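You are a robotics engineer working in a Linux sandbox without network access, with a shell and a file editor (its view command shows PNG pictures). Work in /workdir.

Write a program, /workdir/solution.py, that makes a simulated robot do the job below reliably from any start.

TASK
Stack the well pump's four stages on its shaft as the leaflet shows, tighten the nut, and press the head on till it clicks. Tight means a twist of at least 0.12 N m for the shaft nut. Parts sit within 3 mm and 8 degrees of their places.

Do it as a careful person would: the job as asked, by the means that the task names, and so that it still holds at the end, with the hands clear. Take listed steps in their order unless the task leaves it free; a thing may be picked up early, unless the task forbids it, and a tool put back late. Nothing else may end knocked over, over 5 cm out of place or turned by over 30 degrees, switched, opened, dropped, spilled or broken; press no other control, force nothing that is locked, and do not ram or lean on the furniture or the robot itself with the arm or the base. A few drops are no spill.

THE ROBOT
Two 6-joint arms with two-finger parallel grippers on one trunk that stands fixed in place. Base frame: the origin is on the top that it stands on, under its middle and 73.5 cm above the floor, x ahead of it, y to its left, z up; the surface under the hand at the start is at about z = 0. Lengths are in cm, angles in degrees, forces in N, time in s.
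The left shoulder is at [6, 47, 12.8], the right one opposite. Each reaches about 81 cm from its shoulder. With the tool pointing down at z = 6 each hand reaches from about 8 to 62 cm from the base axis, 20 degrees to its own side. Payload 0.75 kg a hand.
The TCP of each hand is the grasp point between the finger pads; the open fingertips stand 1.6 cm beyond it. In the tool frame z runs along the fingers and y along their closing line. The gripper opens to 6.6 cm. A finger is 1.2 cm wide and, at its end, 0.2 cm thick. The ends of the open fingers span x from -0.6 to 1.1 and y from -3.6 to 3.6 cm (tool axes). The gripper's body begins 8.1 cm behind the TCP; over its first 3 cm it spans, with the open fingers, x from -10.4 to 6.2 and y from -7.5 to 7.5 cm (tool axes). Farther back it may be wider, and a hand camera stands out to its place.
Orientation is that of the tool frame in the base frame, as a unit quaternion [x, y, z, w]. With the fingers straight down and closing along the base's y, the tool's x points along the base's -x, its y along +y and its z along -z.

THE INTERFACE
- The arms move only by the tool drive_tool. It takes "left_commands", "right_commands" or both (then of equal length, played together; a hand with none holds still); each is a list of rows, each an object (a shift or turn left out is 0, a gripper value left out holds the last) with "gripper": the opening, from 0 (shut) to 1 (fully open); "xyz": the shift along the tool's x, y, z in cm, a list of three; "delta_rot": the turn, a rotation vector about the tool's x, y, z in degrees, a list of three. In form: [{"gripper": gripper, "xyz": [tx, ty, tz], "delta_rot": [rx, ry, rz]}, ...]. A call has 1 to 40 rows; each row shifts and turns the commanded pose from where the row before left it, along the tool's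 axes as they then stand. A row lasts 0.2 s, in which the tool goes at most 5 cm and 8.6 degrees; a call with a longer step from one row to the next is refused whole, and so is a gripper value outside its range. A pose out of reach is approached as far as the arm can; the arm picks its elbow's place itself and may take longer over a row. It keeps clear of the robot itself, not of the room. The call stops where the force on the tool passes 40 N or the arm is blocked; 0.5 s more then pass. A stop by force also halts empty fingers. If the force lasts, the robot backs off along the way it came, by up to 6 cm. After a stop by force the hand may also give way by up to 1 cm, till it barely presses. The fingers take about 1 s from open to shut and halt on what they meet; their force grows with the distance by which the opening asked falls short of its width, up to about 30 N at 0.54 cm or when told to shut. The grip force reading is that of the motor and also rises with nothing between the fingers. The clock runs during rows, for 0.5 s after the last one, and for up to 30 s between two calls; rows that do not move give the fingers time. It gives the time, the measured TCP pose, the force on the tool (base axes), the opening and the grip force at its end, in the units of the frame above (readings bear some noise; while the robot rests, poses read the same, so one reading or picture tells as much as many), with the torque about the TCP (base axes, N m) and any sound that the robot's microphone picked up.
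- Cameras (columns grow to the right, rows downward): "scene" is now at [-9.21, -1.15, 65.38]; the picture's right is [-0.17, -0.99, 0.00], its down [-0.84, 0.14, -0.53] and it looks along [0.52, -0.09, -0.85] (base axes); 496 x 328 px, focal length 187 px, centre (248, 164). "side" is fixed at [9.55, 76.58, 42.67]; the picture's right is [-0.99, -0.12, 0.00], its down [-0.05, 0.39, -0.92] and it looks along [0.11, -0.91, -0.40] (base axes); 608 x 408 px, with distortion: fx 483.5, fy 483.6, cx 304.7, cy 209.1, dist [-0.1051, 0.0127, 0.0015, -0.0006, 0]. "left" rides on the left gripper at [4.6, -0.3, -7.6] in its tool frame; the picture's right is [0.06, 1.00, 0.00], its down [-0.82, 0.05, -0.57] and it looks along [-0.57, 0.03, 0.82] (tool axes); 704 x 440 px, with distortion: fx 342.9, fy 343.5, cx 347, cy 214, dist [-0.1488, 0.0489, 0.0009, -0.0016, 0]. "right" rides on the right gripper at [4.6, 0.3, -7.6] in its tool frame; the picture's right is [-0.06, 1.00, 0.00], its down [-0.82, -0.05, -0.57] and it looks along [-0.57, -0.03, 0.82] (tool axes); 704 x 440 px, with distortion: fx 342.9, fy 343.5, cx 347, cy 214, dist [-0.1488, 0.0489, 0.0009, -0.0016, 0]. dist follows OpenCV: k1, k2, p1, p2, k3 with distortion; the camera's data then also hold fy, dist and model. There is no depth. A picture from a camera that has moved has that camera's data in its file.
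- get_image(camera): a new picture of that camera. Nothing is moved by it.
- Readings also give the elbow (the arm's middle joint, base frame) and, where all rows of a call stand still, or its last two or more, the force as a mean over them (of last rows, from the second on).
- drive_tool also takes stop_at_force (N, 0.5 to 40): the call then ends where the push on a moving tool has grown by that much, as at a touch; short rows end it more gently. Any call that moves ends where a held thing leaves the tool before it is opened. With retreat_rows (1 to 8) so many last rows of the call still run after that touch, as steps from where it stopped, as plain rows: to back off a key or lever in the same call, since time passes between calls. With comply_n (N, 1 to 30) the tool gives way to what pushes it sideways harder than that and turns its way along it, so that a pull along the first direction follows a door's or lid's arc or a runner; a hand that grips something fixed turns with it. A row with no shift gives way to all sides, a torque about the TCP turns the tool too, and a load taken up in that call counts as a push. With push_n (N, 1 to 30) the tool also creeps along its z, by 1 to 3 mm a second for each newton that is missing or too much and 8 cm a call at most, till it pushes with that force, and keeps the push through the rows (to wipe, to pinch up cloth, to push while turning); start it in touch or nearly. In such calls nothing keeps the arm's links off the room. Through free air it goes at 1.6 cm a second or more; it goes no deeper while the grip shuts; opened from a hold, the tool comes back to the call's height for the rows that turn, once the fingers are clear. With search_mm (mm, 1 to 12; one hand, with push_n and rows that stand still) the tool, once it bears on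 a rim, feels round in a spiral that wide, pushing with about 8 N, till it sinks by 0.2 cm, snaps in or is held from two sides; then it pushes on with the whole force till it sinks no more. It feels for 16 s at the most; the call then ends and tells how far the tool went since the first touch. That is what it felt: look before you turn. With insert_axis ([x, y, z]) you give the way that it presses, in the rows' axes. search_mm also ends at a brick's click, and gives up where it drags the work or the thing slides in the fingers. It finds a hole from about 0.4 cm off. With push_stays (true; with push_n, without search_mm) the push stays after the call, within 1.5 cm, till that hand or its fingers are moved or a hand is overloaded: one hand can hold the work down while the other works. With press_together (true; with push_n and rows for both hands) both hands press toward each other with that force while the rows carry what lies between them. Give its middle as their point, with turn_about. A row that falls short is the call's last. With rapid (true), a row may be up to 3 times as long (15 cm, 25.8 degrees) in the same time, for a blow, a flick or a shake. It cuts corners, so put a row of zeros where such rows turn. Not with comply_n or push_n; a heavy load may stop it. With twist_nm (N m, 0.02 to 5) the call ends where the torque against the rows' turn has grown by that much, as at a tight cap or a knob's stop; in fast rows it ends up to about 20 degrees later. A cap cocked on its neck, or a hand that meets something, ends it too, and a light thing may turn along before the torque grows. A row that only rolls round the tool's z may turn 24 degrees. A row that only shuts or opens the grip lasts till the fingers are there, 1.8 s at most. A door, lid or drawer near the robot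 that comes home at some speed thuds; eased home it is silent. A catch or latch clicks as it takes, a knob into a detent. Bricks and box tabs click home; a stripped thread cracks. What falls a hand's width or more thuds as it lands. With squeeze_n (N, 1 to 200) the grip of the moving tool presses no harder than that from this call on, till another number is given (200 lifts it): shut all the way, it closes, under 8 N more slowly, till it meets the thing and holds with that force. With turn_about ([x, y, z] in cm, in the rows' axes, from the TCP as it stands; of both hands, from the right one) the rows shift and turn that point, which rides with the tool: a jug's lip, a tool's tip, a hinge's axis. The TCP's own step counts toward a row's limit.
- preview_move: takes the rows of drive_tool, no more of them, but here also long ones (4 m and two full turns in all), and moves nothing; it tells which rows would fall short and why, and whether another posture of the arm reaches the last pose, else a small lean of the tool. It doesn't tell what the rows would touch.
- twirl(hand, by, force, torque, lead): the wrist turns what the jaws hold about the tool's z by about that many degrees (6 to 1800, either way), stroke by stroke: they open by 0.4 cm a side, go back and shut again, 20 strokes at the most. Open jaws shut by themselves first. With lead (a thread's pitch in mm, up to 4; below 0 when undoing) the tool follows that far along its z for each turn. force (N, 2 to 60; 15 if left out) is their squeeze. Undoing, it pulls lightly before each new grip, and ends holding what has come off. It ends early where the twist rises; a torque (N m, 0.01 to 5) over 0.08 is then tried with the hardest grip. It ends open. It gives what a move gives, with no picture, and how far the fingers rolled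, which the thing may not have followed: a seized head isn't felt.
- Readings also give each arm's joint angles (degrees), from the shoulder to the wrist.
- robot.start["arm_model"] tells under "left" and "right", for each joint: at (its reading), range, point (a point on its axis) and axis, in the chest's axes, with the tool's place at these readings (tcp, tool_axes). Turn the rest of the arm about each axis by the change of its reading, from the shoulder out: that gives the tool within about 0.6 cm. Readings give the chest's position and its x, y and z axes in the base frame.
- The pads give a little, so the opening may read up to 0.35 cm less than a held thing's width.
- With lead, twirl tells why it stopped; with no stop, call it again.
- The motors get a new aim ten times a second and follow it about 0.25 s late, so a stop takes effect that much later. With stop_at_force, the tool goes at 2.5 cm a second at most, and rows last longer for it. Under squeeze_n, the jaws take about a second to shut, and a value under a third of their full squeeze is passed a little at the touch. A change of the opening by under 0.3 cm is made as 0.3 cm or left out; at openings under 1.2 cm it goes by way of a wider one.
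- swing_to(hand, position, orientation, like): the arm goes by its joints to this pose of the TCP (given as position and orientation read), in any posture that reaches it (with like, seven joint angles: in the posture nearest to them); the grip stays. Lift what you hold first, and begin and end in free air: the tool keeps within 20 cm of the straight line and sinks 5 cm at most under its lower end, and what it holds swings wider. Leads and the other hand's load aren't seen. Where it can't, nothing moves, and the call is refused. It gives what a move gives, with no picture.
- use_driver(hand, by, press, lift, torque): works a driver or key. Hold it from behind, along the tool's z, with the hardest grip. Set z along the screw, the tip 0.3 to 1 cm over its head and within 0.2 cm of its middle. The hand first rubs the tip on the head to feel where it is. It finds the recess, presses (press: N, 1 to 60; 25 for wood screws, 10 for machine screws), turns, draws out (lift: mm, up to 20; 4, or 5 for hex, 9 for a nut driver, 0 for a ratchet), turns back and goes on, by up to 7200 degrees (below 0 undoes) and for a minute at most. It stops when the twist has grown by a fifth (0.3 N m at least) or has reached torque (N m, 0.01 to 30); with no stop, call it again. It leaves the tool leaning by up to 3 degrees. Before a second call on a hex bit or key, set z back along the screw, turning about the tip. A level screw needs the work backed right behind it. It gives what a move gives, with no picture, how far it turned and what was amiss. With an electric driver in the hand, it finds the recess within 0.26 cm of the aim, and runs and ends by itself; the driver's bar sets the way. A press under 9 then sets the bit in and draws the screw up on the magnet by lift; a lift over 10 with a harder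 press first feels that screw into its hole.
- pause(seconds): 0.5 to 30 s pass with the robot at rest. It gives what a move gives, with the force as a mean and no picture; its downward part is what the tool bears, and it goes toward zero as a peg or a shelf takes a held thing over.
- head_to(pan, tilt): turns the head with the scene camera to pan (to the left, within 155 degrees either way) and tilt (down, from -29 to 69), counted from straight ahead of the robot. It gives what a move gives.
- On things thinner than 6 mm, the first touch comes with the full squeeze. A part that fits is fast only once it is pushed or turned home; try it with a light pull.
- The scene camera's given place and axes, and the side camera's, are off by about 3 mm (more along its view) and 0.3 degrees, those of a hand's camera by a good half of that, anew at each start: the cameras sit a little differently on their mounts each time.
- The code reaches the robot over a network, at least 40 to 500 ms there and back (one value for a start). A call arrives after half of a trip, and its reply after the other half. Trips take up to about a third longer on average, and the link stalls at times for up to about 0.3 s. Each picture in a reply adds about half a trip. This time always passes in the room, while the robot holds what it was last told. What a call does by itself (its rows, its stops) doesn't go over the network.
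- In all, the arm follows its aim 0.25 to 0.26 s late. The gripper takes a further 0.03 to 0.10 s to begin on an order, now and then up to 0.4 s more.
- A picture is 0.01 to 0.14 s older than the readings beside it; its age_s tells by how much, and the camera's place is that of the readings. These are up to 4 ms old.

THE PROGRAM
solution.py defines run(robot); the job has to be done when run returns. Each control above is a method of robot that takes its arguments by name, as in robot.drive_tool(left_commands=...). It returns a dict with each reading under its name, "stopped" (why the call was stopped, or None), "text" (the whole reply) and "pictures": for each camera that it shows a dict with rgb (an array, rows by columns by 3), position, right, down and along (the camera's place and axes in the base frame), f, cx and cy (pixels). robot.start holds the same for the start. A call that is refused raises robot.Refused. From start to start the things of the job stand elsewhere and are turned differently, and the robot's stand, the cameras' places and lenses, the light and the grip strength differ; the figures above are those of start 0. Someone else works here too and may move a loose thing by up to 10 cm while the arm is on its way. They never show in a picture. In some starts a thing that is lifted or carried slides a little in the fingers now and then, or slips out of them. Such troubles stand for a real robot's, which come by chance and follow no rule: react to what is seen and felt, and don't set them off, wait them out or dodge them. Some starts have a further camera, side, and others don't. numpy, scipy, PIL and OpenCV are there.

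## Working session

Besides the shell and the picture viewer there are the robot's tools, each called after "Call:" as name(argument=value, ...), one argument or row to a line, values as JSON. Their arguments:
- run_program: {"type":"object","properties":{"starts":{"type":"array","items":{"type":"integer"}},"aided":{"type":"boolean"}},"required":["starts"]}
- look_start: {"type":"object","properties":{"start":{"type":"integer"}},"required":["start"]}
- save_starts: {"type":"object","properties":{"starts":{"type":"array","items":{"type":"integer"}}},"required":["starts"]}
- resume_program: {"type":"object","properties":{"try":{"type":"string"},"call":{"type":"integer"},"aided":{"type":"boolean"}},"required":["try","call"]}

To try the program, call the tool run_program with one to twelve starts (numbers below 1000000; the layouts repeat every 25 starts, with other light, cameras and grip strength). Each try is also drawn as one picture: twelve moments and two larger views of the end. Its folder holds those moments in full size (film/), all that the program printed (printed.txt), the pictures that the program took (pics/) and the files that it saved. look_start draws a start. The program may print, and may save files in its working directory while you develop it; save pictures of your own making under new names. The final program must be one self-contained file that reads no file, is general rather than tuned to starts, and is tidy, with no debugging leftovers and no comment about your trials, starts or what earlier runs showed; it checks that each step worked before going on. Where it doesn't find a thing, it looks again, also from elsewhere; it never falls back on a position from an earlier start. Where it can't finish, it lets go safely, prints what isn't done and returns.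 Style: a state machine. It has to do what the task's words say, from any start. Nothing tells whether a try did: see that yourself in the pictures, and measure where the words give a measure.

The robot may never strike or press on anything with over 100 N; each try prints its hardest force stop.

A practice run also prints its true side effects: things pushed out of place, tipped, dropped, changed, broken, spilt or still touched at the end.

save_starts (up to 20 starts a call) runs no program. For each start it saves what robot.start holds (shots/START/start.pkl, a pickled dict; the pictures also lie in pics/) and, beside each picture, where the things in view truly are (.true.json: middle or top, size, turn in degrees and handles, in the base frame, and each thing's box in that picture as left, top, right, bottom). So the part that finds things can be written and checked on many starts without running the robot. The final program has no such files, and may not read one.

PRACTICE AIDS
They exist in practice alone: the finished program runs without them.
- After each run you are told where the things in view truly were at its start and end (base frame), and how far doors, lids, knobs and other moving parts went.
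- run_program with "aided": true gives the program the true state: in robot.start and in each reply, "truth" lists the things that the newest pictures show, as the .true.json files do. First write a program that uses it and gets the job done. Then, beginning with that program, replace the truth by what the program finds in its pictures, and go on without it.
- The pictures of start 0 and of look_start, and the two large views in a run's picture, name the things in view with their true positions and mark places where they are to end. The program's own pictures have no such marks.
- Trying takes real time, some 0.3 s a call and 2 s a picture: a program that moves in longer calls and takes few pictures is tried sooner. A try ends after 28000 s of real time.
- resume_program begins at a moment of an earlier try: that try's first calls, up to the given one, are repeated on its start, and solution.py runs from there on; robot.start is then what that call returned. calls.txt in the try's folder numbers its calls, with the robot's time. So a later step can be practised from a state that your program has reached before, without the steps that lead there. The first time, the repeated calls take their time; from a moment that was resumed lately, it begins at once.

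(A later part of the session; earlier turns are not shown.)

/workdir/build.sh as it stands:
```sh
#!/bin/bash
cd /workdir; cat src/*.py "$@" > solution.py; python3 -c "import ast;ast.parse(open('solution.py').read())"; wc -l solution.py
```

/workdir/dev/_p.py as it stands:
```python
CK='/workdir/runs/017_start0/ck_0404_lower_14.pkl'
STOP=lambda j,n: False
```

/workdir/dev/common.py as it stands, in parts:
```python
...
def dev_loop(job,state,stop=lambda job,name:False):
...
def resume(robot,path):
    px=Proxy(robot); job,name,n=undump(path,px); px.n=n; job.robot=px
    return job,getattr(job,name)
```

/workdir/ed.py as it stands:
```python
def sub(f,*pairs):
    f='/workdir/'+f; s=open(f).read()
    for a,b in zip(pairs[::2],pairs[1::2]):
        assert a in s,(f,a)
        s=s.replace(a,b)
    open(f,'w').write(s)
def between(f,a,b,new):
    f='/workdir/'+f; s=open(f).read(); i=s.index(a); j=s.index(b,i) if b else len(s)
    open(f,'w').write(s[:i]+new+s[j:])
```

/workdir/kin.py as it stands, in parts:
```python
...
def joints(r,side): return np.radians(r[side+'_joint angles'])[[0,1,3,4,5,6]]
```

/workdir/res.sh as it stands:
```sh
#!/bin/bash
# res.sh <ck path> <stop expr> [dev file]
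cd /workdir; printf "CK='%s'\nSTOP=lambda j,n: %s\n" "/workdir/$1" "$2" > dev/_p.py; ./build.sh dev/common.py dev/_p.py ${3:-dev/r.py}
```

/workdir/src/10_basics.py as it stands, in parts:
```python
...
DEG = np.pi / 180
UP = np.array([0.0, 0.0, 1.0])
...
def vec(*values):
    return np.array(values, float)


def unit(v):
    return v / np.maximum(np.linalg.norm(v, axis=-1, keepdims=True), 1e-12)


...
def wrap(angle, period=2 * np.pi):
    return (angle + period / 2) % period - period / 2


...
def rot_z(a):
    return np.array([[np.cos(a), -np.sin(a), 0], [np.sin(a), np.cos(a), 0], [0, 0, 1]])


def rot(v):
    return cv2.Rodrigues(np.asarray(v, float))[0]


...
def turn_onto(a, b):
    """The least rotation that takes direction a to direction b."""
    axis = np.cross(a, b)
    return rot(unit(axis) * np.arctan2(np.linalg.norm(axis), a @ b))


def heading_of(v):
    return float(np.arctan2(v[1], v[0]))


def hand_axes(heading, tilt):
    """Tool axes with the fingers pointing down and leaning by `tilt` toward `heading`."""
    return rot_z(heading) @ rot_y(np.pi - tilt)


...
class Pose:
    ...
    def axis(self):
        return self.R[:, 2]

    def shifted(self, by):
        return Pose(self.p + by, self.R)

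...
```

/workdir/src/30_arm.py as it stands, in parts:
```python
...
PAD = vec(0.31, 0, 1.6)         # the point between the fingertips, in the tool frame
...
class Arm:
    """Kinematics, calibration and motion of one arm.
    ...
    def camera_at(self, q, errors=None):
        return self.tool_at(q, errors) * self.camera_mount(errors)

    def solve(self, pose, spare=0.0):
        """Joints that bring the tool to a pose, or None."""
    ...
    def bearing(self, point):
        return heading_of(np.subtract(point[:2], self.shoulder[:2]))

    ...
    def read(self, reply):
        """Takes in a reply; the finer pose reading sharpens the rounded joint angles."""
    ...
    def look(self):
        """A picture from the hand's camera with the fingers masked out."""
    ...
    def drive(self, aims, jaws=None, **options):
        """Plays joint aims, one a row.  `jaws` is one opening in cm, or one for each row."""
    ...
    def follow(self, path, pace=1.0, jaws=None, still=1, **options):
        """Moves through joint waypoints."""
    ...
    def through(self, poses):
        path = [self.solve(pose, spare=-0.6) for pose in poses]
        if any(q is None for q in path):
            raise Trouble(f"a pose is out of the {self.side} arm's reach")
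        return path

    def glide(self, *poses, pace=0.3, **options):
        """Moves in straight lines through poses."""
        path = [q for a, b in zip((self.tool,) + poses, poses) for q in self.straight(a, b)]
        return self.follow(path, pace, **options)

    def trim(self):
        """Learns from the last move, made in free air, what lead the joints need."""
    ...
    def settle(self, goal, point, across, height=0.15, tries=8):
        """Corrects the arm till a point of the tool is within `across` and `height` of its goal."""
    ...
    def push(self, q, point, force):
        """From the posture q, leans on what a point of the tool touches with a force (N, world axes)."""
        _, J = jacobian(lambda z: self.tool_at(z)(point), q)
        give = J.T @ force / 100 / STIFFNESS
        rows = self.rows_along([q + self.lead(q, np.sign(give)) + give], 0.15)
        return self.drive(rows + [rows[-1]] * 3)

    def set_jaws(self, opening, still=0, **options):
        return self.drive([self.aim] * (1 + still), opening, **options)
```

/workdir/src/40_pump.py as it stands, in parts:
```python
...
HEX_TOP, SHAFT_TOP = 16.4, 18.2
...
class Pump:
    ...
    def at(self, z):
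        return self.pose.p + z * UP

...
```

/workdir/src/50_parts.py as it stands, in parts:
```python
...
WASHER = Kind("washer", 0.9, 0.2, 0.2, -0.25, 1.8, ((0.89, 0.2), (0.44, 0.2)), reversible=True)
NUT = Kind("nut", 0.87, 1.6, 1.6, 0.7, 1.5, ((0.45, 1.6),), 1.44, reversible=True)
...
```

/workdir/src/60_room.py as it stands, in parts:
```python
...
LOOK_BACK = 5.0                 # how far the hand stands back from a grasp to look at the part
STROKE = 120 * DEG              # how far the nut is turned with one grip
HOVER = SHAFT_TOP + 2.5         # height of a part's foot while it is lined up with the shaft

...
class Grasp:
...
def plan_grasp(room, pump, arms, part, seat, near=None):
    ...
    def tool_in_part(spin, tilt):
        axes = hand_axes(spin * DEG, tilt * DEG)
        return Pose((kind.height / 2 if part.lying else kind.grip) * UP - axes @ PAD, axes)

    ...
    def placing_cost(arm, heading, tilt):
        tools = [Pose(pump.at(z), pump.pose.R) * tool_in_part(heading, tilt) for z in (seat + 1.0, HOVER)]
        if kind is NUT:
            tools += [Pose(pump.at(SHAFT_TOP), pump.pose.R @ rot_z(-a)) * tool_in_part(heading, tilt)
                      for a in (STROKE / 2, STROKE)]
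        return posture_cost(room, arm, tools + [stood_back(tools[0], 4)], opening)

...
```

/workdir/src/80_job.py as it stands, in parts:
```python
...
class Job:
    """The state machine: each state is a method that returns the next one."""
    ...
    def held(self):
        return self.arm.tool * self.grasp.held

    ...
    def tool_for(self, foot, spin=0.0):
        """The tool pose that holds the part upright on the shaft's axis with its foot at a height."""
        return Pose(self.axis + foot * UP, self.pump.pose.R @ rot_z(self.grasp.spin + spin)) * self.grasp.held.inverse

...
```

```bash
cd /workdir
cat > dev/n2.py <<'E'
def tr(job,tag,a=None):
    a=a or job.arm; a.look(); print('   TRUTH',tag,[(t['name'],t['centre'],t['yaw'],t['tilt']) for t in a.reply.get('truth',[]) if t['name'] in('shaft nut','shaft washer','bearing spider') or 'head' in t['name']])
def tail(r): return [l for l in r['text'].split('\n') if not l.startswith(('left','right_','chest','head pan','t:','right joints'))], {k:v for k,v in r.items() if not k.startswith(('left','right','chest','pic','text','truth','head'))}
def st(job,tag):
    a=job.arm; r=a.reply; h=job.held
    print('  ',tag,'foot',(h.p-job.axis).round(2),'yaw %.1f'%(wrap(heading_of(h.R[:,0])-job.grasp.spin)/DEG),'tilt %.1f'%(np.arccos(min(h.axis[2],1))/DEG),'open',a.opening,'F',r[a.side+'_ft_force'],'M',r[a.side+'_moment'],'lag',((a.aim-a.joints)/DEG).round(2),*(tail(r) if tail(r)[0] else ()))
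def lower(self):
    arm,foot=self.arm,self.grasp.held.p
    toward=unit((arm.camera_at(arm.joints).p-self.axis)*vec(1,1,0)); side=np.cross(UP,toward)
    if self.kind in (WASHER,NUT):
        for a,b in ((0,0),(1,0),(-1,0),(0,1),(0,-1),(2,0),(1,1),(1,-1),(-2,0)):
            off=0.11*(a*toward+b*side)
            arm.glide(self.tool_for(SHAFT_TOP + 0.9).shifted(off)); arm.trim()
            arm.settle(self.tool_for(SHAFT_TOP + 0.4).shifted(off), foot, 0.06, 0.2,tries=4); st(self,'hover %d %d'%(a,b))
            arm.glide(self.tool_for(17.3).shifted(off),pace=0.15); st(self,'down')
            if self.held.p[2]<17.85: break
            h=self.held.p[2]-0.4
            arm.glide(*[self.tool_for(h).shifted(off+0.22*vec(np.cos(t),np.sin(t),0)) for t in np.linspace(0,2*np.pi,7)],self.tool_for(17.3).shifted(off),pace=0.1); st(self,'wiggled')
            if self.held.p[2]<17.85: break
        return self.release
    arm.glide(self.tool_for(SHAFT_TOP + 0.3)); arm.trim()
    arm.settle(self.tool_for(17.8), foot, 0.06, 0.25); st(self,'hover')
    arm.glide(self.tool_for(16.6),pace=0.1); st(self,'head down')
    return self.press
_check=Job.check
def check(self):
    nxt=_check(self)
    if self.part.kind is NUT: self.done-=1; return self.tighten
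    return nxt
def tighten(self):
    arm=self.arm
    opts=[]
    for tilt in (0,2,4,6,8):
        for k in range(6):
            R=turn_onto(-UP,hand_axes(arm.bearing(self.axis),tilt*DEG)[:,2])@hand_axes(self.grasp.spin+k*60*DEG,0)
            tool=Pose(self.axis+18.15*UP-1.6*R[:,2],R); q=arm.solve(tool)
            if q is not None: opts.append((tilt+abs(q[5]+0.5),tool))
    tool=min(opts,key=lambda o:o[0])[1]
    arm.glide(tool.shifted(2.2*UP),pace=0.7,jaws=2.6); arm.trim(); arm.glide(tool); arm.trim(); arm.settle(tool,vec(0,0,1.6),0.08,0.15,tries=4)
    print('   roll',arm.joints/DEG)
    for k in range(3):
        r=arm.read(self.robot.twirl(hand=arm.side,by=1800,lead=1.25,torque=0.2,force=15)); print('   twirl',r['t'],tail(r),(arm.tool(vec(0,0,1.6))-self.axis).round(2),(arm.joints/DEG).round(1),arm.opening)
        tr(self,'twirled')
        if 'twist' in r['text'] or 'tight' in r['text']: break
    arm.rest(); arm.set_jaws(0,still=1,squeeze_n=200); q=arm.aim.copy(); q0=arm.joints[5]
    for d in (1,2,3,4,6,8):
        r=arm.drive([q+vec(0,0,0,0,0,d*DEG)]*2); print('   cmd',d,'roll %.2f lag %.2f'%((arm.joints[5]-q0)/DEG,(arm.aim[5]-arm.joints[5])/DEG),arm.opening,r[arm.side+'_moment'],tail(r)[0])
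        if (arm.aim[5]-arm.joints[5])/DEG>2.0: break
    tr(self,'proved')
    arm.follow([arm.joints],still=0); arm.set_jaws(2.6); arm.glide(arm.tool.shifted(3*UP))
    self.done+=1
    return self.choose
def press(self):
    arm=self.arm; q=arm.joints.copy(); P=self.grasp.held.p; arm.bias*=0.5
    def clicked(): return bool(tail(arm.reply)[0])
    try:
        for f in (12,18,24):
            arm.push(q,P,-f*UP); st(self,'push %d'%f)
        tr(self,'pushed')
        arm.push(q,P,0*UP); st(self,'push 0')
        arm.push(q,P,5*UP); st(self,'pull 5'); tr(self,'pulled')
        if self.held.p[2]<17.3: print('   FAST'); arm.push(q,P,0*UP); return self.release
        arm.glide(self.tool_for(17.6)); arm.glide(self.tool_for(16.6),pace=0.1); st(self,'down again')
        down=(arm.tool.R.T@-UP).round(4).tolist()
        r=arm.read(self.robot.drive_tool(**{arm.side+'_commands':[{}]*12},push_n=30,search_mm=3,insert_axis=down)); st(self,'push_n'); tr(self,'push_n')
        arm.rest()
        if not 'click' in r['text']:
            arm.set_jaws(4.6); arm.glide(arm.tool.shifted(2.5*UP)); arm.trim(); tr(self,'free')
            tool=Pose(self.axis+21.4*UP-arm.tool.R@PAD,arm.tool.R)
            arm.glide(tool.shifted(0.7*UP),jaws=2.9); arm.trim(); arm.settle(tool,PAD,0.08,0.2,tries=3); arm.glide(tool.shifted(-0.9*UP),pace=0.1); q=arm.joints.copy()
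            for f in (20,30,37):
                arm.push(q,PAD,-f*UP); st(self,'top %d'%f); print('     pad',(arm.tool(PAD)-self.axis).round(2))
    except Stopped as e: print(e); print(tail(LAST[0]))
    arm.follow([arm.joints],0.3)
    return self.release
LAST=[None]
_rest=Arm.rest
def rest(self): LAST[0]=self.reply; _rest(self)
Arm.rest=rest
Job.lower=lower; Job.tighten=tighten; Job.press=press; Job.check=check
def run(robot):
    job,state=resume(robot,CK)
    dev_loop(job,state,STOP)
E
python3 - <<'E'
from ed import *
sub('src/60_room.py','''        if kind is NUT:
            tools += [Pose(pump.at(SHAFT_TOP), pump.pose.R @ rot_z(-a)) * tool_in_part(heading, tilt)
                      for a in (STROKE / 2, STROKE)]
''','','''STROKE = 120 * DEG              # how far the nut is turned with one grip
''','')
E
./res.sh runs/017_start0/ck_0404_lower_14.pkl "False" dev/n2.py
```

```text
1352 solution.py
```

Call:
resume_program(
  try="017_start0",
  call=404,
  aided=true,
)

```text
start 0: the program ran to its end; ended at 890 s after 51 calls; force stops 0; side effects: wp spider is still touched; picture: runs/020_start0/film.png
truly, at the start (base frame, cm): stage impeller middle [25.2, 4.0, 2.4], turned -90.0 degrees; steel spacer middle [46.8, -2.2, 1.8], turned -55.0 degrees; stage diffuser middle [15.7, -31.3, 2.0], turned 87.0 degrees; stage impeller middle [25.2, 13.2, 2.4], turned -78.0 degrees; steel spacer middle [45.4, 10.1, 1.8], turned -84.0 degrees; stage diffuser middle [20.9, -15.3, 2.6], turned -47.0 degrees; stage impeller middle [34.4, 4.0, 2.4], turned -66.0 degrees; steel spacer middle [44.7, -7.5, 1.8], turned 57.0 degrees; stage diffuser middle [34.5, -38.9, 2.6], turned -98.0 degrees; stage impeller middle [34.4, 13.2, 2.4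], turned -54.0 degrees; steel spacer middle [47.7, 21.4, 1.8], turned 51.0 degrees; stage diffuser middle [46.6, -43.0, 2.6], turned 53.0 degrees; bronze bush middle [15.8, 21.6, 0.8], turned -61.0 degrees; bearing spider middle [47.1, -21.1, 2.5], turned -9.0 degrees; shaft washer middle [32.2, 21.5, 2.1], turned -90.0 degrees; shaft nut middle [24.9, -24.2, 2.0], turned -24.0 degrees
truly, at the end (base frame, cm): stage diffuser middle [35.1, -10.0, 13.8], turned 51.0 degrees; stage diffuser middle [35.3, -10.0, 6.6], turned -35.0 degrees; stage diffuser middle [35.2, -10.0, 11.4], turned -77.0 degrees; stage diffuser middle [35.2, -10.0, 9.0], turned 94.0 degrees; bronze bush middle [35.2, -10.0, 16.0], turned -63.0 degrees; bearing spider middle [35.1, -10.0, 16.2], turned 83.0 degrees; shaft washer middle [35.2, -10.0, 16.9], turned -94.0 degrees; shaft nut middle [35.2, -10.0, 18.1], turned -96.0 degrees; discharge head middle [36.2, -24.6, 3.3], turned 8.0 degrees; pump shaft stand middle [35.2, -10.0, 9.7], turned -90.0 degrees; well pump kit board middle [35.2, -10.0, 2.2], turned -90.0 degrees; well pump leaflet middle [63.8, -8.9, 13.3], turned -89.0 degrees
[-0.03  0.   18.48] yaw -0.1 tilt 0.5 open 1.42 F [2.5, 4.6, 0.7] M [-0.03, 0.04, 0.03] lag [-0.29 -1.09 -1.02  0.11  0.17 -0.08]
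   down foot [-0.03  0.04 17.71] yaw -0.1 tilt 0.4 open 1.42 F [3.0, 3.6, 5.1] M [-0.17, 0.23, -0.03] lag [-0.29 -0.72 -0.7  -0.16 -0.19 -0.31]
[444] t=762 real=313 release 15
[447] t=766 real=332 check 15
  seated [-0.   -0.02 17.22] 0.47
   nut right mid [ 35.18 -10.06  18.02] yaw -78 tilt 2.7 sup 0.47 truth [35.2, -10.0, 18.5] yaw -45.0 tilt 0 tooltilt 15 
[448] t=0 real=333 tighten 15
   roll [ 51.6790678   22.60902285  64.47928804   0.60344782  92.36888671 -54.63794775]
   twirl 845.6 (['fingers rolled: 930.0', 'strokes: 6'], {'stopped': None, 't': 845.6, 'fingers rolled': 930.0, 'strokes': 6}) [-0.11 -0.02 17.57] [ 51.8  22.9  65.2   0.7  92.1 155.9] 6.58
   TRUTH twirled [('bearing spider', [35.3, -9.9, 16.0], -2.0, 0), ('shaft washer', [35.3, -10.0, 16.9], -150.0, 0), ('shaft nut', [35.2, -10.0, 18.1], 105.0, 0), ('discharge head', [36.2, -24.6, 3.3], 8.0, 0)]
Traceback (most recent call last):
  File "solution.py", line 1262, in dev_loop
    state=job.advance(state) if hasattr(job,'advance') else state(); report(job,name)
                                                            ~~~~~^^
  File "solution.py", line 1311, in tighten
    r=arm.read(self.robot.twirl(hand=arm.side,by=1800,lead=1.25,torque=0.2,force=15)); print('   twirl',r['t'],tail(r),(arm.tool(vec(0,0,1.6))-self.axis).round(2),(arm.joints/DEG).round(1),arm.opening)
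               ~~~~~~~~~~~~~~~~^^^^^^^^^^^^^^^^^^^^^^^^^^^^^^^^^^^^^^^^^^^^^^^^^^^^^
  File "solution.py", line 1209, in g
    r=f(**k); s.last=r
Refused: the controller broke the call off; the robot may have moved
read(self.robot.twirl(hand=arm.side,by=1800,lead=1.25,torque=0.2,force=15)); print('   twirl',r['t'],tail(r),(arm.tool(vec(0,0,1.6))-self.axis).round(2),(arm.joints/DEG).round(1),arm.opening)
               ~~~~~~~~~~~~~~~~^^^^^^^^^^^^^^^^^^^^^^^^^^^^^^^^^^^^^^^^^^^^^^^^^^^^^
  File "solution.py", line 1209, in g
    r=f(**k); s.last=r
    return self._answer()
           ~~~~~~~~~~~~^^
Refused: the controller broke the call off; the robot may have moved
```

```bash
cd /workdir; head -c 7000 runs/020_start0/printed.txt
```

```text
[404] t=685 real=0 lower 14
   hover 0 0 foot [ 0.06  0.   18.57] yaw -0.1 tilt 0.5 open 1.7 F [0.3, -1.4, 1.6] M [0.06, -0.03, 0.03] lag [ 0.05 -0.34 -0.79 -0.18  0.1  -0.15]
   down foot [ 0.05  0.02 18.29] yaw -0.2 tilt 0.8 open 1.7 F [3.5, -5.7, 2.6] M [0.04, 0.05, 0.05] lag [ 0.   -1.2  -0.09  0.02 -0.36 -0.46]
   wiggled foot [ 0.11 -0.11 18.28] yaw 0.0 tilt 1.0 open 1.7 F [2.2, -4.0, 2.9] M [-0.1, -0.01, -0.01] lag [-0.09 -1.45  0.25  0.02 -0.27 -0.23]
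   hover 1 0 foot [ 0.    0.16 18.52] yaw 0.1 tilt 0.2 open 1.7 F [1.3, -2.1, -1.1] M [-0.08, -0.03, -0.03] lag [-0.   -1.39 -1.4  -0.22  0.14  0.16]
   down foot [ 0.08 -0.02 18.28] yaw 0.3 tilt 0.9 open 1.7 F [3.1, -6.1, 5.7] M [0.1, 0.06, 0.0] lag [-0.03 -1.17  0.04 -0.42 -0.45  0.21]
   wiggled foot [-0.04 -0.36 18.32] yaw -0.5 tilt 1.2 open 1.7 F [3.3, -8.5, 5.1] M [0.07, 0.01, -0.03] lag [-0.13 -1.69  0.94  0.49 -0.56 -0.57]
   hover -1 0 foot [ 0.08 -0.09 18.59] yaw -0.1 tilt 0.6 open 1.7 F [0.5, -1.9, 1.8] M [0.06, 0.0, 0.02] lag [-0.05  0.07 -1.05  0.31  0.42 -0.37]
   down foot [ 0.11 -0.14 18.27] yaw -0.1 tilt 1.0 open 1.7 F [2.6, -5.8, 6.1] M [0.1, 0.04, -0.01] lag [-0.16 -0.8  -0.49  0.2   0.23 -0.41]
   wiggled foot [ 0.14 -0.32 18.24] yaw -0.0 tilt 0.8 open 1.7 F [1.0, -3.3, 3.2] M [-0.11, -0.07, -0.04] lag [-0.09 -1.56  0.89  0.17 -0.62 -0.26]
   hover 0 1 foot [-0.12 -0.06 18.67] yaw 0.3 tilt 0.8 open 1.7 F [1.0, -1.4, 2.4] M [0.1, 0.03, 0.04] lag [ 0.21 -0.26 -0.26 -0.24 -0.47  0.11]
   down foot [-0.05 -0.17 18.26] yaw 0.1 tilt 1.1 open 1.7 F [2.6, -7.5, 7.4] M [0.12, 0.02, 0.01] lag [ 0.2  -1.17  0.25 -0.22 -0.37  0.28]
   wiggled foot [-0.06  0.04 17.48] yaw 0.0 tilt 0.2 open 1.7 F [0.6, -1.5, 3.6] M [0.14, 0.07, 0.0] lag [-0.17 -1.59 -0.05  0.2  -0.85 -0.16]
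[424] t=728 real=242 release 14
[427] t=732 real=263 check 14
  seated [ 0.02  0.04 16.92] 0.47
   washer left mid [35.22 -9.95 17.02] yaw -150 tilt 5.7 sup 0.47 truth [35.3, -10.0, 16.9] yaw -150.0 tilt 0 tooltilt 32 
[428] t=0 real=264 choose 15
[429] t=738 real=269 inspect 15
   nut right mid [ 24.9  -24.17   2.06] yaw -55 tilt 0.3 sup 0.82 truth [24.9, -24.2, 2.0] yaw -24.0 tilt 0 tooltilt 16 
[433] t=0 real=278 pick 15
   open 1.42 force 29.7 pad in part [-0.06  0.1   0.63]
[438] t=752 real=290 carry 15
[439] t=756 real=296 line_up 15
   nut right mid [ 35.16 -10.24  21.37] yaw -75 tilt 1.4 sup 0.64 truth [35.2, -10.2, 21.3] yaw -45.0 tilt 1 tooltilt 15 ('axis', array([-0.02, -0.03,  0.  ]))
[440] t=0 real=298 lower 15
   hover 0 0 foot [-0.03  0.   18.48] yaw -0.1 tilt 0.5 open 1.42 F [2.5, 4.6, 0.7] M [-0.03, 0.04, 0.03] lag [-0.29 -1.09 -1.02  0.11  0.17 -0.08]
   down foot [-0.03  0.04 17.71] yaw -0.1 tilt 0.4 open 1.42 F [3.0, 3.6, 5.1] M [-0.17, 0.23, -0.03] lag [-0.29 -0.72 -0.7  -0.16 -0.19 -0.31]
[444] t=762 real=313 release 15
[447] t=766 real=332 check 15
  seated [-0.   -0.02 17.22] 0.47
   nut right mid [ 35.18 -10.06  18.02] yaw -78 tilt 2.7 sup 0.47 truth [35.2, -10.0, 18.5] yaw -45.0 tilt 0 tooltilt 15 
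[448] t=0 real=333 tighten 15
   roll [ 51.6790678   22.60902285  64.47928804   0.60344782  92.36888671 -54.63794775]
   twirl 845.6 (['fingers rolled: 930.0', 'strokes: 6'], {'stopped': None, 't': 845.6, 'fingers rolled': 930.0, 'strokes': 6}) [-0.11 -0.02 17.57] [ 51.8  22.9  65.2   0.7  92.1 155.9] 6.58
   TRUTH twirled [('bearing spider', [35.3, -9.9, 16.0], -2.0, 0), ('shaft washer', [35.3, -10.0, 16.9], -150.0, 0), ('shaft nut', [35.2, -10.0, 18.1], 105.0, 0), ('discharge head', [36.2, -24.6, 3.3], 8.0, 0)]
Traceback (most recent call last):
  File "solution.py", line 1262, in dev_loop
    state=job.advance(state) if hasattr(job,'advance') else state(); report(job,name)
                                                            ~~~~~^^
  File "solution.py", line 1311, in tighten
    r=arm.read(self.robot.twirl(hand=arm.side,by=1800,lead=1.25,torque=0.2,force=15)); print('   twirl',r['t'],tail(r),(arm.tool(vec(0,0,1.6))-self.axis).round(2),(arm.joints/DEG).round(1),arm.opening)
               ~~~~~~~~~~~~~~~~^^^^^^^^^^^^^^^^^^^^^^^^^^^^^^^^^^^^^^^^^^^^^^^^^^^^^
  File "solution.py", line 1209, in g
    r=f(**k); s.last=r
Refused: the controller broke the call off; the robot may have moved
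read(self.robot.twirl(hand=arm.side,by=1800,lead=1.25,torque=0.2,force=15)); print('   twirl',r['t'],tail(r),(arm.tool(vec(0,0,1.6))-self.axis).round(2),(arm.joints/DEG).round(1),arm.opening)
               ~~~~~~~~~~~~~~~~^^^^^^^^^^^^^^^^^^^^^^^^^^^^^^^^^^^^^^^^^^^^^^^^^^^^^
  File "solution.py", line 1209, in g
    r=f(**k); s.last=r
    return self._answer()
           ~~~~~~~~~~~~^^
Refused: the controller broke the call off; the robot may have moved
```

```bash
cd /workdir
python3 - <<'E'
from ed import *
between('dev/n2.py','''            h=self.held.p[2]-0.4''','''            if self.held.p[2]<17.85: break
        return self.release''','''            down=(arm.tool.R.T@-UP).round(4).tolist()
            r=arm.read(self.robot.drive_tool(**{arm.side+'_commands':[{}]*2},push_n=4,search_mm=3,insert_axis=down)); st(self,'search t=%.1f'%r['t']); tr(self,'search')
            arm.rest()
''')
between('dev/n2.py','''        for k in range(6):
            R=turn''','''    tr(self,'proved')''','''        for k in range(6):
            R=turn_onto(-UP,hand_axes(arm.bearing(self.axis),tilt*DEG)[:,2])@hand_axes(self.grasp.spin+k*60*DEG,0)
            tool=Pose(self.axis+18.2*UP-1.6*R[:,2],R); q=arm.solve(tool)
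            if q is not None: opts.append((tilt+abs(q[5]+120*DEG),tool))
    tool=min(opts,key=lambda o:o[0])[1]; TIP=vec(0,0,1.6); E=vec(0,0,0,0,0,1)
    arm.follow(arm.through([tool.shifted(3*UP)]),jaws=2.5); arm.trim(); arm.glide(tool); arm.trim(); arm.settle(tool,TIP,0.08,0.15,tries=4)
    print('   roll',arm.joints/DEG)
    for k in range(12):
        q=arm.aim.copy()
        try:
            r=arm.drive([q]+[q+E*a*DEG for a in np.linspace(0,240,12)[1:]],1.22,twist_nm=0.1)
        except Stopped as e:
            print('   stop',e,(arm.joints/DEG).round(1),LAST[0][arm.side+'_gripper_width']); break
        print('   stroke',k,r['t'],(arm.tool(TIP)-self.axis).round(2),((arm.aim-arm.joints)/DEG).round(1),arm.opening,r[arm.side+'_finger_force'],r[arm.side+'_moment'],tail(r)[0])
        r=arm.drive([arm.aim]+[q+E*a*DEG for a in np.linspace(240,0,12)[1:]],2.5)
        tool=tool.shifted(-0.08*UP); print('     back',r['t'],(arm.tool(TIP)-self.axis).round(2),((arm.aim-arm.joints)/DEG).round(1))
        arm.settle(tool,TIP,0.15,0.25,tries=2)
    tr(self,'run down')
    arm.set_jaws(0,still=1); q=arm.aim.copy(); q0=arm.joints[5]
    for d in (1,2,3,4,6,8,10,13,16,20):
        r=arm.drive([q+E*d*DEG]); print('   cmd',d,'roll %.2f lag %.2f'%((arm.joints[5]-q0)/DEG,(arm.aim[5]-arm.joints[5])/DEG),arm.opening,r[arm.side+'_moment'],tail(r)[0])
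        if (arm.aim[5]-arm.joints[5])/DEG>2.0: break
''')
E
./res.sh runs/017_start0/ck_0404_lower_14.pkl "False" dev/n2.py
```

```text
1360 solution.py
```

Call:
resume_program(
  try="017_start0",
  call=404,
  aided=true,
)

```text
start 0: the program ran to its end; ended at 881 s after 103 calls; force stops 0; side effects: none; picture: runs/021_start0/film.png
truly, at the start (base frame, cm): stage impeller middle [25.2, 4.0, 2.4], turned -90.0 degrees; steel spacer middle [46.8, -2.2, 1.8], turned -55.0 degrees; stage diffuser middle [15.7, -31.3, 2.0], turned 87.0 degrees; stage impeller middle [25.2, 13.2, 2.4], turned -78.0 degrees; steel spacer middle [45.4, 10.1, 1.8], turned -84.0 degrees; stage diffuser middle [20.9, -15.3, 2.6], turned -47.0 degrees; stage impeller middle [34.4, 4.0, 2.4], turned -66.0 degrees; steel spacer middle [44.7, -7.5, 1.8], turned 57.0 degrees; stage diffuser middle [34.5, -38.9, 2.6], turned -98.0 degrees; stage impeller middle [34.4, 13.2, 2.4], turned -54.0 degrees; steel spacer middle [47.7, 21.4, 1.8], turned 51.0 degrees; stage diffuser middle [46.6, -43.0, 2.6], turned 53.0 degrees; bronze bush middle [15.8, 21.6, 0.8], turned -61.0 degrees; bearing spider middle [47.1, -21.1, 2.5], turned -9.0 degrees; shaft washer middle [32.2, 21.5, 2.1], turned -90.0 degrees; shaft nut middle [24.9, -24.2, 2.0], turned -24.0 degrees
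truly, at the end (base frame, cm): stage diffuser middle [35.3, -10.0, 13.7], turned 45.0 degrees; stage diffuser middle [35.3, -10.0, 6.6], turned -35.0 degrees; stage diffuser middle [35.2, -9.9, 11.3], turned -77.0 degrees; stage diffuser middle [35.2, -9.9, 9.0], turned 93.0 degrees; bronze bush middle [35.2, -10.0, 16.0], turned -108.0 degrees; bearing spider middle [35.3, -10.0, 16.0], turned -2.0 degrees; shaft washer middle [34.9, -11.9, 15.6], turned -66.0 degrees; shaft nut middle [35.2, -10.0, 17.6], turned 106.0 degrees; discharge head middle [35.2, -10.1, 19.0], turned 30.0 degrees; pump shaft stand middle [35.2, -10.0, 9.7], turned -90.0 degrees; well pump kit board middle [35.2, -10.0, 2.2], turned -90.0 degrees; well pump leaflet middle [63.8, -8.9, 13.3], turned -89.0 degrees
 [-0.02, 0.09, 0.18] []
   cmd 20 roll 18.64 lag 1.65 1.42 [-0.03, 0.02, 0.19] []
   TRUTH proved [('bearing spider', [35.3, -9.9, 16.0], -2.0, 0), ('shaft washer', [34.8, -11.8, 15.6], -58.0, 35), ('shaft nut', [35.2, -10.0, 17.6], 107.0, 0), ('discharge head', [36.2, -24.6, 3.3], 8.0, 0)]
[480] t=834 real=722 choose 16
[480] t=834 real=722 inspect 16
   head right mid [ 36.24 -24.54   3.23] yaw -21 tilt 0.2 sup 0.80 truth [36.2, -24.6, 3.3] yaw 8.0 tilt 0 tooltilt 16 
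[484] t=0 real=734 pick 16
   open 3.55 force 29.5 pad in part [0.01 0.04 2.88]
[490] t=852 real=747 carry 16
[491] t=856 real=758 line_up 16
   head right mid [ 35.06 -10.05  22.72] yaw -0 tilt 0.1 sup 0.88 truth [35.1, -10.1, 22.7] yaw 30.0 tilt 0 tooltilt 16 ('axis', array([0., 0., 0.]))
[492] t=0 real=760 lower 16
   hover foot [-0.05 -0.02 18.01] yaw 0.2 tilt 0.5 open 3.55 F [-0.3, -0.4, -0.5] M [-0.09, 0.03, 0.02] lag [ 0.1  -0.36 -0.31 -0.12 -0.3  -0.02]
   head down foot [ 0.04  0.04 17.25] yaw 0.2 tilt 0.6 open 3.55 F [-0.1, 0.9, 5.5] M [-0.24, 0.29, 0.01] lag [ 0.02 -1.15  0.37 -0.11 -0.77  0.16]
[495] t=861 real=800 press 16
   push 12 foot [-0.07 -0.17 16.93] yaw 0.2 tilt 0.7 open 3.55 F [0.6, 1.4, 11.4] M [0.35, -0.11, -0.03] lag [-0.18  0.41  0.93 -0.25  0.32 -0.12]
   push 18 foot [-0.12 -0.22 16.84] yaw 0.3 tilt 0.8 open 3.55 F [5.3, 7.0, 21.5] M [-0.09, 0.19, 0.04] lag [-0.27  1.13  1.17 -0.34  1.03 -0.12]
   push 24 foot [-0.13 -0.23 16.82] yaw 0.4 tilt 1.0 open 3.55 F [4.8, 6.3, 24.1] M [0.15, -0.03, -0.01] lag [-0.31  1.64  1.83 -0.52  1.37 -0.1 ]
   TRUTH pushed [('bearing spider', [35.2, -10.0, 16.0], -2.0, 0), ('shaft washer', [34.8, -11.9, 15.6], -61.0, 35), ('shaft nut', [35.2, -10.0, 17.6], 106.0, 0), ('discharge head', [35.1, -10.1, 19.0], 30.0, 4)]
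   push 0 foot [-0.07 -0.18 16.86] yaw 0.5 tilt 0.6 open 3.55 F [-1.9, -0.9, -3.4] M [-0.2, 0.14, 0.03] lag [-0.08 -1.34 -0.5   0.16 -0.74  0.2 ]
   pull 5 foot [-0.03 -0.07 16.98] yaw 0.2 tilt 0.2 open 3.55 F [-3.8, -4.1, -7.3] M [-0.29, 0.16, 0.0] lag [-0.03 -2.33 -1.08  0.32 -1.12 -0.13]
   TRUTH pulled [('bearing spider', [35.3, -9.9, 16.2], -2.0, 0), ('shaft washer', [34.8, -11.8, 15.7], -62.0, 34), ('shaft nut', [35.2, -10.0, 17.6], 106.0, 0), ('discharge head', [35.2, -10.0, 19.1], 30.0, 3)]
   FAST
[503] t=876 real=954 release 16
[506] t=880 real=965 check 16
  seated [ 0.05  0.02 16.9 ] 0.78
   head right mid [ 35.18 -10.05  18.95] yaw 0 tilt 2.8 sup 0.78 truth [35.2, -10.1, 19.0] yaw 30.0 tilt 3 tooltilt 16
```

```bash
cd /workdir; head -c 11000 runs/021_start0/printed.txt
```

```text
[404] t=685 real=0 lower 14
   hover 0 0 foot [ 0.03  0.14 18.74] yaw 0.1 tilt 0.4 open 1.7 F [-1.7, 4.0, -1.5] M [0.08, 0.05, -0.03] lag [-0.12 -0.9  -0.96 -0.36 -0.52  0.1 ]
   down foot [ 0.11 -0.1  18.27] yaw 0.3 tilt 1.1 open 1.7 F [3.0, -6.9, 5.0] M [0.07, 0.07, 0.01] lag [ 0.02 -1.13 -0.28 -0.48 -0.15  0.25]
   !call 411 drive_tool stopped in row 2 (left hand): it sank and bears again, or is held from two sides; the commanded pose is now the measured one | t: 704.9 left_position: [34.49, -11.16, 19.46] left_orientation: [0.479, 0.81, -0.17, 0.291] left_ft_force: [2.7, -4.0, 1.8] left_ | []
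   search t=704.9 foot [ 0.31 -0.59 17.49] yaw -0.1 tilt 3.4 open 1.7 F [2.7, -4.0, 1.8] M [0.08, 0.04, 0.01] lag [-0.1  -0.45 -3.82 -0.06  4.92 -0.05] ['the left tool went since the first touch: [0.18, -0.44, -0.8]', 'stopped in row 2 (left hand): it sank and bears again, or is held from two sides; the commanded pose is now the measured one'] {'stopped': 'stopped in row 2 (left hand): it sank and bears again, or is held from two sides; the commanded pose is now the measured one', 't': 704.9, 'the left tool went since the first touch': [0.18, -0.44, -0.8], 'stopped in row 2 (left hand)': 'it sank and bears again, or is held from two sides; the commanded pose is now the measured one'}
   TRUTH search [('bearing spider', [35.3, -9.9, 16.0], -2.0, 0), ('shaft washer', [35.6, -10.7, 17.6], -151.0, 64), ('shaft nut', [24.9, -24.2, 2.0], -24.0, 0), ('discharge head', [36.2, -24.6, 3.3], 8.0, 0)]
[413] t=706 real=181 release 14
[416] t=710 real=188 check 14
  seated [ 0.03  0.02 16.92] 0.37
   washer left mid [35.23 -9.97 17.02] yaw -150 tilt 2.0 sup 0.37 truth [34.9, -11.8, 15.6] yaw -58.0 tilt 35 tooltilt 32 
[417] t=0 real=190 choose 15
[418] t=715 real=195 inspect 15
   nut right mid [ 24.9  -24.17   2.02] yaw 4 tilt 0.2 sup 0.82 truth [24.9, -24.2, 2.0] yaw -24.0 tilt 0 tooltilt 16 
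[422] t=0 real=206 pick 15
   open 1.42 force 30.0 pad in part [0.05 0.09 0.68]
[427] t=730 real=216 carry 15
[428] t=734 real=222 line_up 15
   nut right mid [ 35.11 -10.11  21.29] yaw -13 tilt 1.7 sup 0.83 truth [35.2, -10.1, 21.3] yaw -44.0 tilt 1 tooltilt 14 ('axis', array([-0.05,  0.01,  0.  ]))
[429] t=0 real=224 lower 15
   hover 0 0 foot [-0.05  0.01 18.58] yaw 0.1 tilt 0.6 open 1.42 F [3.9, 3.9, 1.1] M [-0.09, 0.0, 0.01] lag [-0.41 -1.24 -0.85 -0.08 -0.   -0.18]
   down foot [ 0.01  0.04 17.7 ] yaw 0.1 tilt 0.6 open 1.42 F [1.8, 2.7, 5.6] M [-0.27, 0.13, 0.03] lag [-0.34 -0.82 -0.73 -0.32  0.01  0.02]
[433] t=740 real=245 release 15
[436] t=744 real=266 check 15
  seated [-0.01 -0.01 17.19] 0.31
   nut right mid [ 35.17 -10.03  17.99] yaw -19 tilt 1.9 sup 0.31 truth [35.2, -10.0, 18.5] yaw -45.0 tilt 0 tooltilt 14 
[437] t=0 real=267 tighten 15
   roll [  51.77427967   22.56343302   64.62666131    0.62367951   92.10727515 -114.30152025]
   stroke 0 756.4 [ 0.03  0.04 18.02] [-0.6 -0.7 -1.5 -0.1  0.5  0.3] 1.46 10.9 [-0.1, 0.1, 0.04] []
     back 760.5 [ 0.04 -0.05 18.01] [-0.6 -0.7 -1.6  0.1  0.4 -0.8]
   stroke 1 763.7 [ 0.02  0.01 17.96] [-0.5 -0.7 -1.6 -0.1  0.5  0.2] 1.46 11.5 [-0.08, -0.09, -0.02] []
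     back 766.9 [ 0.02 -0.04 17.97] [-0.5 -0.7 -1.7 -0.   0.5 -1.1]
   stroke 2 770.1 [ 0.01  0.07 17.89] [-0.6 -0.7 -1.7 -0.1  0.7  0.3] 1.46 11.8 [-0.12, -0.05, 0.02] []
     back 773.3 [ 0.06  0.05 18.12] [-0.6 -0.7 -1.3  0.1  0.4 -0.8]
   stroke 3 776.5 [ 0.    0.06 18.04] [-0.6 -0.7 -1.5 -0.1  0.5  0.1] 1.46 11.5 [-0.11, 0.02, -0.01] []
     back 780.3 [ 0.02 -0.05 18.05] [-0.6 -0.7 -1.5  0.1  0.3 -0.6]
   stroke 4 783.8 [ 0.03  0.04 18.  ] [-0.6 -0.7 -1.6 -0.   0.6 -0.1] 1.46 11.1 [-0.03, 0.12, 0.03] []
     back 787.0 [ 0.04  0.03 17.91] [-0.6 -0.7 -1.8  0.   0.7 -0.8]
   stroke 5 790.4 [ 0.05  0.   17.81] [-0.6 -0.8 -1.7  0.   0.6  0.3] 1.44 13.0 [0.02, 0.03, 0.07] []
     back 793.6 [ 0.02  0.01 17.85] [-0.5 -0.8 -1.7 -0.1  0.6 -0.6]
   stroke 6 797.0 [ 0.05 -0.01 17.79] [-0.5 -0.8 -1.8 -0.1  0.7  0.1] 1.44 14.1 [0.11, -0.13, 0.02] []
     back 800.2 [-0.03 -0.03 17.94] [-0.5 -0.8 -1.5 -0.2  0.3 -0.7]
   stroke 7 804.6 [ 0.03  0.04 17.39] [-0.6 -0.2 -1.5  0.   0.7  0.4] 1.46 11.9 [0.11, -0.1, 0.03] []
     back 807.8 [ 0.   -0.01 17.33] [-0.6 -0.4 -1.3 -0.   0.4 -0.7]
   stroke 8 811.2 [ 0.02  0.   17.27] [-0.5 -0.5 -1.4 -0.1  0.5 -0. ] 1.44 14.0 [-0.06, 0.06, 0.01] []
     back 814.5 [-0.05 -0.08 17.16] [-0.5 -0.4 -1.6 -0.1  0.5 -0.6]
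   !call 463 drive_tool stopped in row 12 (right hand): the torque grew by the amount asked; the commanded pose is now the measured one | t: 819.6 left_position: [30.06, 51.54, 25.1] left_orientation: [-0.077, 0.996, 0.01, 0.033] left_ft_force: [0.6, 0.3, -0.2] left_m | []
   stop the right arm was stopped: stopped in row 12 (right hand): the torque grew by the amount asked; the commanded pose is now the measured one [52.1 23.1 65.4  0.9 91.6 87.5] 1.47
   TRUTH run down [('bearing spider', [35.3, -9.9, 16.0], -2.0, 0), ('shaft washer', [34.8, -11.8, 15.6], -58.0, 35), ('shaft nut', [35.2, -10.0, 17.6], 112.0, 0), ('discharge head', [36.2, -24.6, 3.3], 8.0, 0)]
   cmd 1 roll 0.32 lag 0.96 1.41 [0.1, 0.02, 0.07] []
   cmd 2 roll 1.25 lag 1.04 1.41 [0.15, -0.07, 0.13] []
   cmd 3 roll 2.12 lag 1.17 1.41 [0.05, 0.08, 0.09] []
   cmd 4 roll 3.11 lag 1.17 1.41 [0.09, -0.05, 0.17] []
   cmd 6 roll 4.80 lag 1.48 1.41 [0.1, -0.12, 0.18] []
   cmd 8 roll 6.94 lag 1.34 1.41 [0.08, -0.13, 0.17] []
   cmd 10 roll 8.92 lag 1.36 1.41 [0.07, -0.07, 0.18] []
   cmd 13 roll 11.81 lag 1.48 1.41 [-0.08, 0.05, 0.19] []
   cmd 16 roll 14.71 lag 1.58 1.42 [-0.02, 0.09, 0.18] []
   cmd 20 roll 18.64 lag 1.65 1.42 [-0.03, 0.02, 0.19] []
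   TRUTH proved [('bearing spider', [35.3, -9.9, 16.0], -2.0, 0), ('shaft washer', [34.8, -11.8, 15.6], -58.0, 35), ('shaft nut', [35.2, -10.0, 17.6], 107.0, 0), ('discharge head', [36.2, -24.6, 3.3], 8.0, 0)]
[480] t=834 real=722 choose 16
[480] t=834 real=722 inspect 16
   head right mid [ 36.24 -24.54   3.23] yaw -21 tilt 0.2 sup 0.80 truth [36.2, -24.6, 3.3] yaw 8.0 tilt 0 tooltilt 16 
[484] t=0 real=734 pick 16
   open 3.55 force 29.5 pad in part [0.01 0.04 2.88]
[490] t=852 real=747 carry 16
[491] t=856 real=758 line_up 16
   head right mid [ 35.06 -10.05  22.72] yaw -0 tilt 0.1 sup 0.88 truth [35.1, -10.1, 22.7] yaw 30.0 tilt 0 tooltilt 16 ('axis', array([0., 0., 0.]))
[492] t=0 real=760 lower 16
   hover foot [-0.05 -0.02 18.01] yaw 0.2 tilt 0.5 open 3.55 F [-0.3, -0.4, -0.5] M [-0.09, 0.03, 0.02] lag [ 0.1  -0.36 -0.31 -0.12 -0.3  -0.02]
   head down foot [ 0.04  0.04 17.25] yaw 0.2 tilt 0.6 open 3.55 F [-0.1, 0.9, 5.5] M [-0.24, 0.29, 0.01] lag [ 0.02 -1.15  0.37 -0.11 -0.77  0.16]
[495] t=861 real=800 press 16
   push 12 foot [-0.07 -0.17 16.93] yaw 0.2 tilt 0.7 open 3.55 F [0.6, 1.4, 11.4] M [0.35, -0.11, -0.03] lag [-0.18  0.41  0.93 -0.25  0.32 -0.12]
   push 18 foot [-0.12 -0.22 16.84] yaw 0.3 tilt 0.8 open 3.55 F [5.3, 7.0, 21.5] M [-0.09, 0.19, 0.04] lag [-0.27  1.13  1.17 -0.34  1.03 -0.12]
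   push 24 foot [-0.13 -0.23 16.82] yaw 0.4 tilt 1.0 open 3.55 F [4.8, 6.3, 24.1] M [0.15, -0.03, -0.01] lag [-0.31  1.64  1.83 -0.52  1.37 -0.1 ]
   TRUTH pushed [('bearing spider', [35.2, -10.0, 16.0], -2.0, 0), ('shaft washer', [34.8, -11.9, 15.6], -61.0, 35), ('shaft nut', [35.2, -10.0, 17.6], 106.0, 0), ('discharge head', [35.1, -10.1, 19.0], 30.0, 4)]
   push 0 foot [-0.07 -0.18 16.86] yaw 0.5 tilt 0.6 open 3.55 F [-1.9, -0.9, -3.4] M [-0.2, 0.14, 0.03] lag [-0.08 -1.34 -0.5   0.16 -0.74  0.2 ]
   pull 5 foot [-0.03 -0.07 16.98] yaw 0.2 tilt 0.2 open 3.55 F [-3.8, -4.1, -7.3] M [-0.29, 0.16, 0.0] lag [-0.03 -2.33 -1.08  0.32 -1.12 -0.13]
   TRUTH pulled [('bearing spider', [35.3, -9.9, 16.2], -2.0, 0), ('shaft washer', [34.8, -11.8, 15.7], -62.0, 34), ('shaft nut', [35.2, -10.0, 17.6], 106.0, 0), ('discharge head', [35.2, -10.0, 19.1], 30.0, 3)]
   FAST
[503] t=876 real=954 release 16
[506] t=880 real=965 check 16
  seated [ 0.05  0.02 16.9 ] 0.78
   head right mid [ 35.18 -10.05  18.95] yaw 0 tilt 2.8 sup 0.78 truth [35.2, -10.1, 19.0] yaw 30.0 tilt 3 tooltilt 16 
```

```bash
cd /workdir
cat > dev/n3.py <<'E'
def tr(job,tag,a=None):
    a=a or job.arm; a.look(); print('   TRUTH',tag,[(t['name'][-6:],t['centre'],t['yaw'],t['tilt']) for t in a.reply.get('truth',[]) if t['name'] in('shaft washer','bearing spider','discharge head')])
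def tail(r): return [l for l in r['text'].split('\n') if not l.startswith(('left','right_','chest','head pan','t:','right joints'))], {k:v for k,v in r.items() if not k.startswith(('left','right','chest','pic','text','truth','head'))}
def st(job,tag):
    a=job.arm; r=a.reply; h=job.held
    print('  ',tag,'foot',(h.p-job.axis).round(2),'tilt %.1f'%(np.arccos(min(h.axis[2],1))/DEG),'F',r[a.side+'_ft_force'],*(tail(r) if tail(r)[0] else ()))
def lower(self):
    arm,foot=self.arm,self.grasp.held.p
    if self.kind is WASHER:
        side=unit(self.tool_for(18).R[:,1]*vec(1,1,0)); out=np.cross(side,UP)
        def at(z,along,across,lean):
            return Pose(self.axis+z*UP+along*out+across*side,rot(-lean*DEG*side)@self.pump.pose.R@rot_z(self.grasp.spin))*self.grasp.held.inverse
        print(out,side,at(18,0,0,10).axis,at(18,0,0,0).axis)
        for b in (0,0.15,-0.15,0.08,-0.08,0):
            arm.glide(at(SHAFT_TOP+1.0,-0.2,b,11)); arm.trim()
            arm.settle(at(SHAFT_TOP+0.45,-0.2,b,11), foot, 0.08, 0.15,tries=3); st(self,'hover %.2f'%b)
            arm.glide(at(SHAFT_TOP-0.2,-0.2,b,11),at(SHAFT_TOP-0.4,0.15,b,11),at(SHAFT_TOP-0.8,0,0,6),pace=0.06); st(self,'   down')
        tr(self,'washer')
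        return self.release
    arm.glide(self.tool_for(SHAFT_TOP + 0.3)); arm.trim()
    arm.settle(self.tool_for(17.8), foot, 0.06, 0.25); st(self,'hover')
    arm.glide(self.tool_for(16.8),pace=0.1); st(self,'head down')
    return self.press
_check=Job.check
def check(self):
    nxt=_check(self)
    if self.part.kind is WASHER: self.done+=1
    return nxt
def press(self):
    arm=self.arm; q=arm.joints.copy(); P=self.grasp.held(3*UP); lat=np.zeros(3)
    def clicked(): return bool(tail(arm.reply)[0])
    def go():
        nonlocal lat
        for f in (5,8,11,14,17,20,23):
            off=(arm.tool(P)-self.axis)*vec(1,1,0); lat=np.clip(lat-15*off,-7,7)
            arm.push(q,P,lat-f*UP); st(self,'push %d lat %s top %s'%(f,lat.round(1),(arm.tool(P)-self.axis).round(2)))
            if clicked(): return
        tr(self,'pushed')
        for a in range(0,360,90):
            arm.push(q,P,lat-22*UP+rot_z(a*DEG)@vec(4,5,0)); st(self,'rock %d top %s'%(a,(arm.tool(P)-self.axis).round(2)))
            if clicked(): return
        tr(self,'rocked')
        arm.follow([arm.joints],0.3)
        arm.set_jaws(4.6); arm.glide(arm.tool.shifted(2.5*UP)); arm.trim(); tr(self,'free')
        tool=Pose(self.axis+21.4*UP-arm.tool.R@PAD,arm.tool.R)
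        arm.glide(tool.shifted(0.7*UP),jaws=2.9); arm.trim(); arm.settle(tool,PAD,0.08,0.2,tries=3); arm.glide(tool.shifted(-0.9*UP),pace=0.1); q2=arm.joints.copy()
        for f in (20,30,37):
            arm.push(q2,PAD,-f*UP); st(self,'top %d'%f); print('     pad',(arm.tool(PAD)-self.axis).round(2))
            if clicked(): return
    try: go()
    except Stopped as e: print(e); print(tail(LAST[0]))
    tr(self,'end')
    arm.follow([arm.joints],0.3)
    return self.release
LAST=[None]
_rest=Arm.rest
def rest(self): LAST[0]=self.reply; _rest(self)
Arm.rest=rest
Job.lower=lower; Job.press=press; Job.check=check
def run(robot):
    job,state=resume(robot,CK)
    dev_loop(job,state,STOP)
E
./res.sh runs/017_start0/ck_0404_lower_14.pkl "False" dev/n3.py
```

```text
1331 solution.py
```

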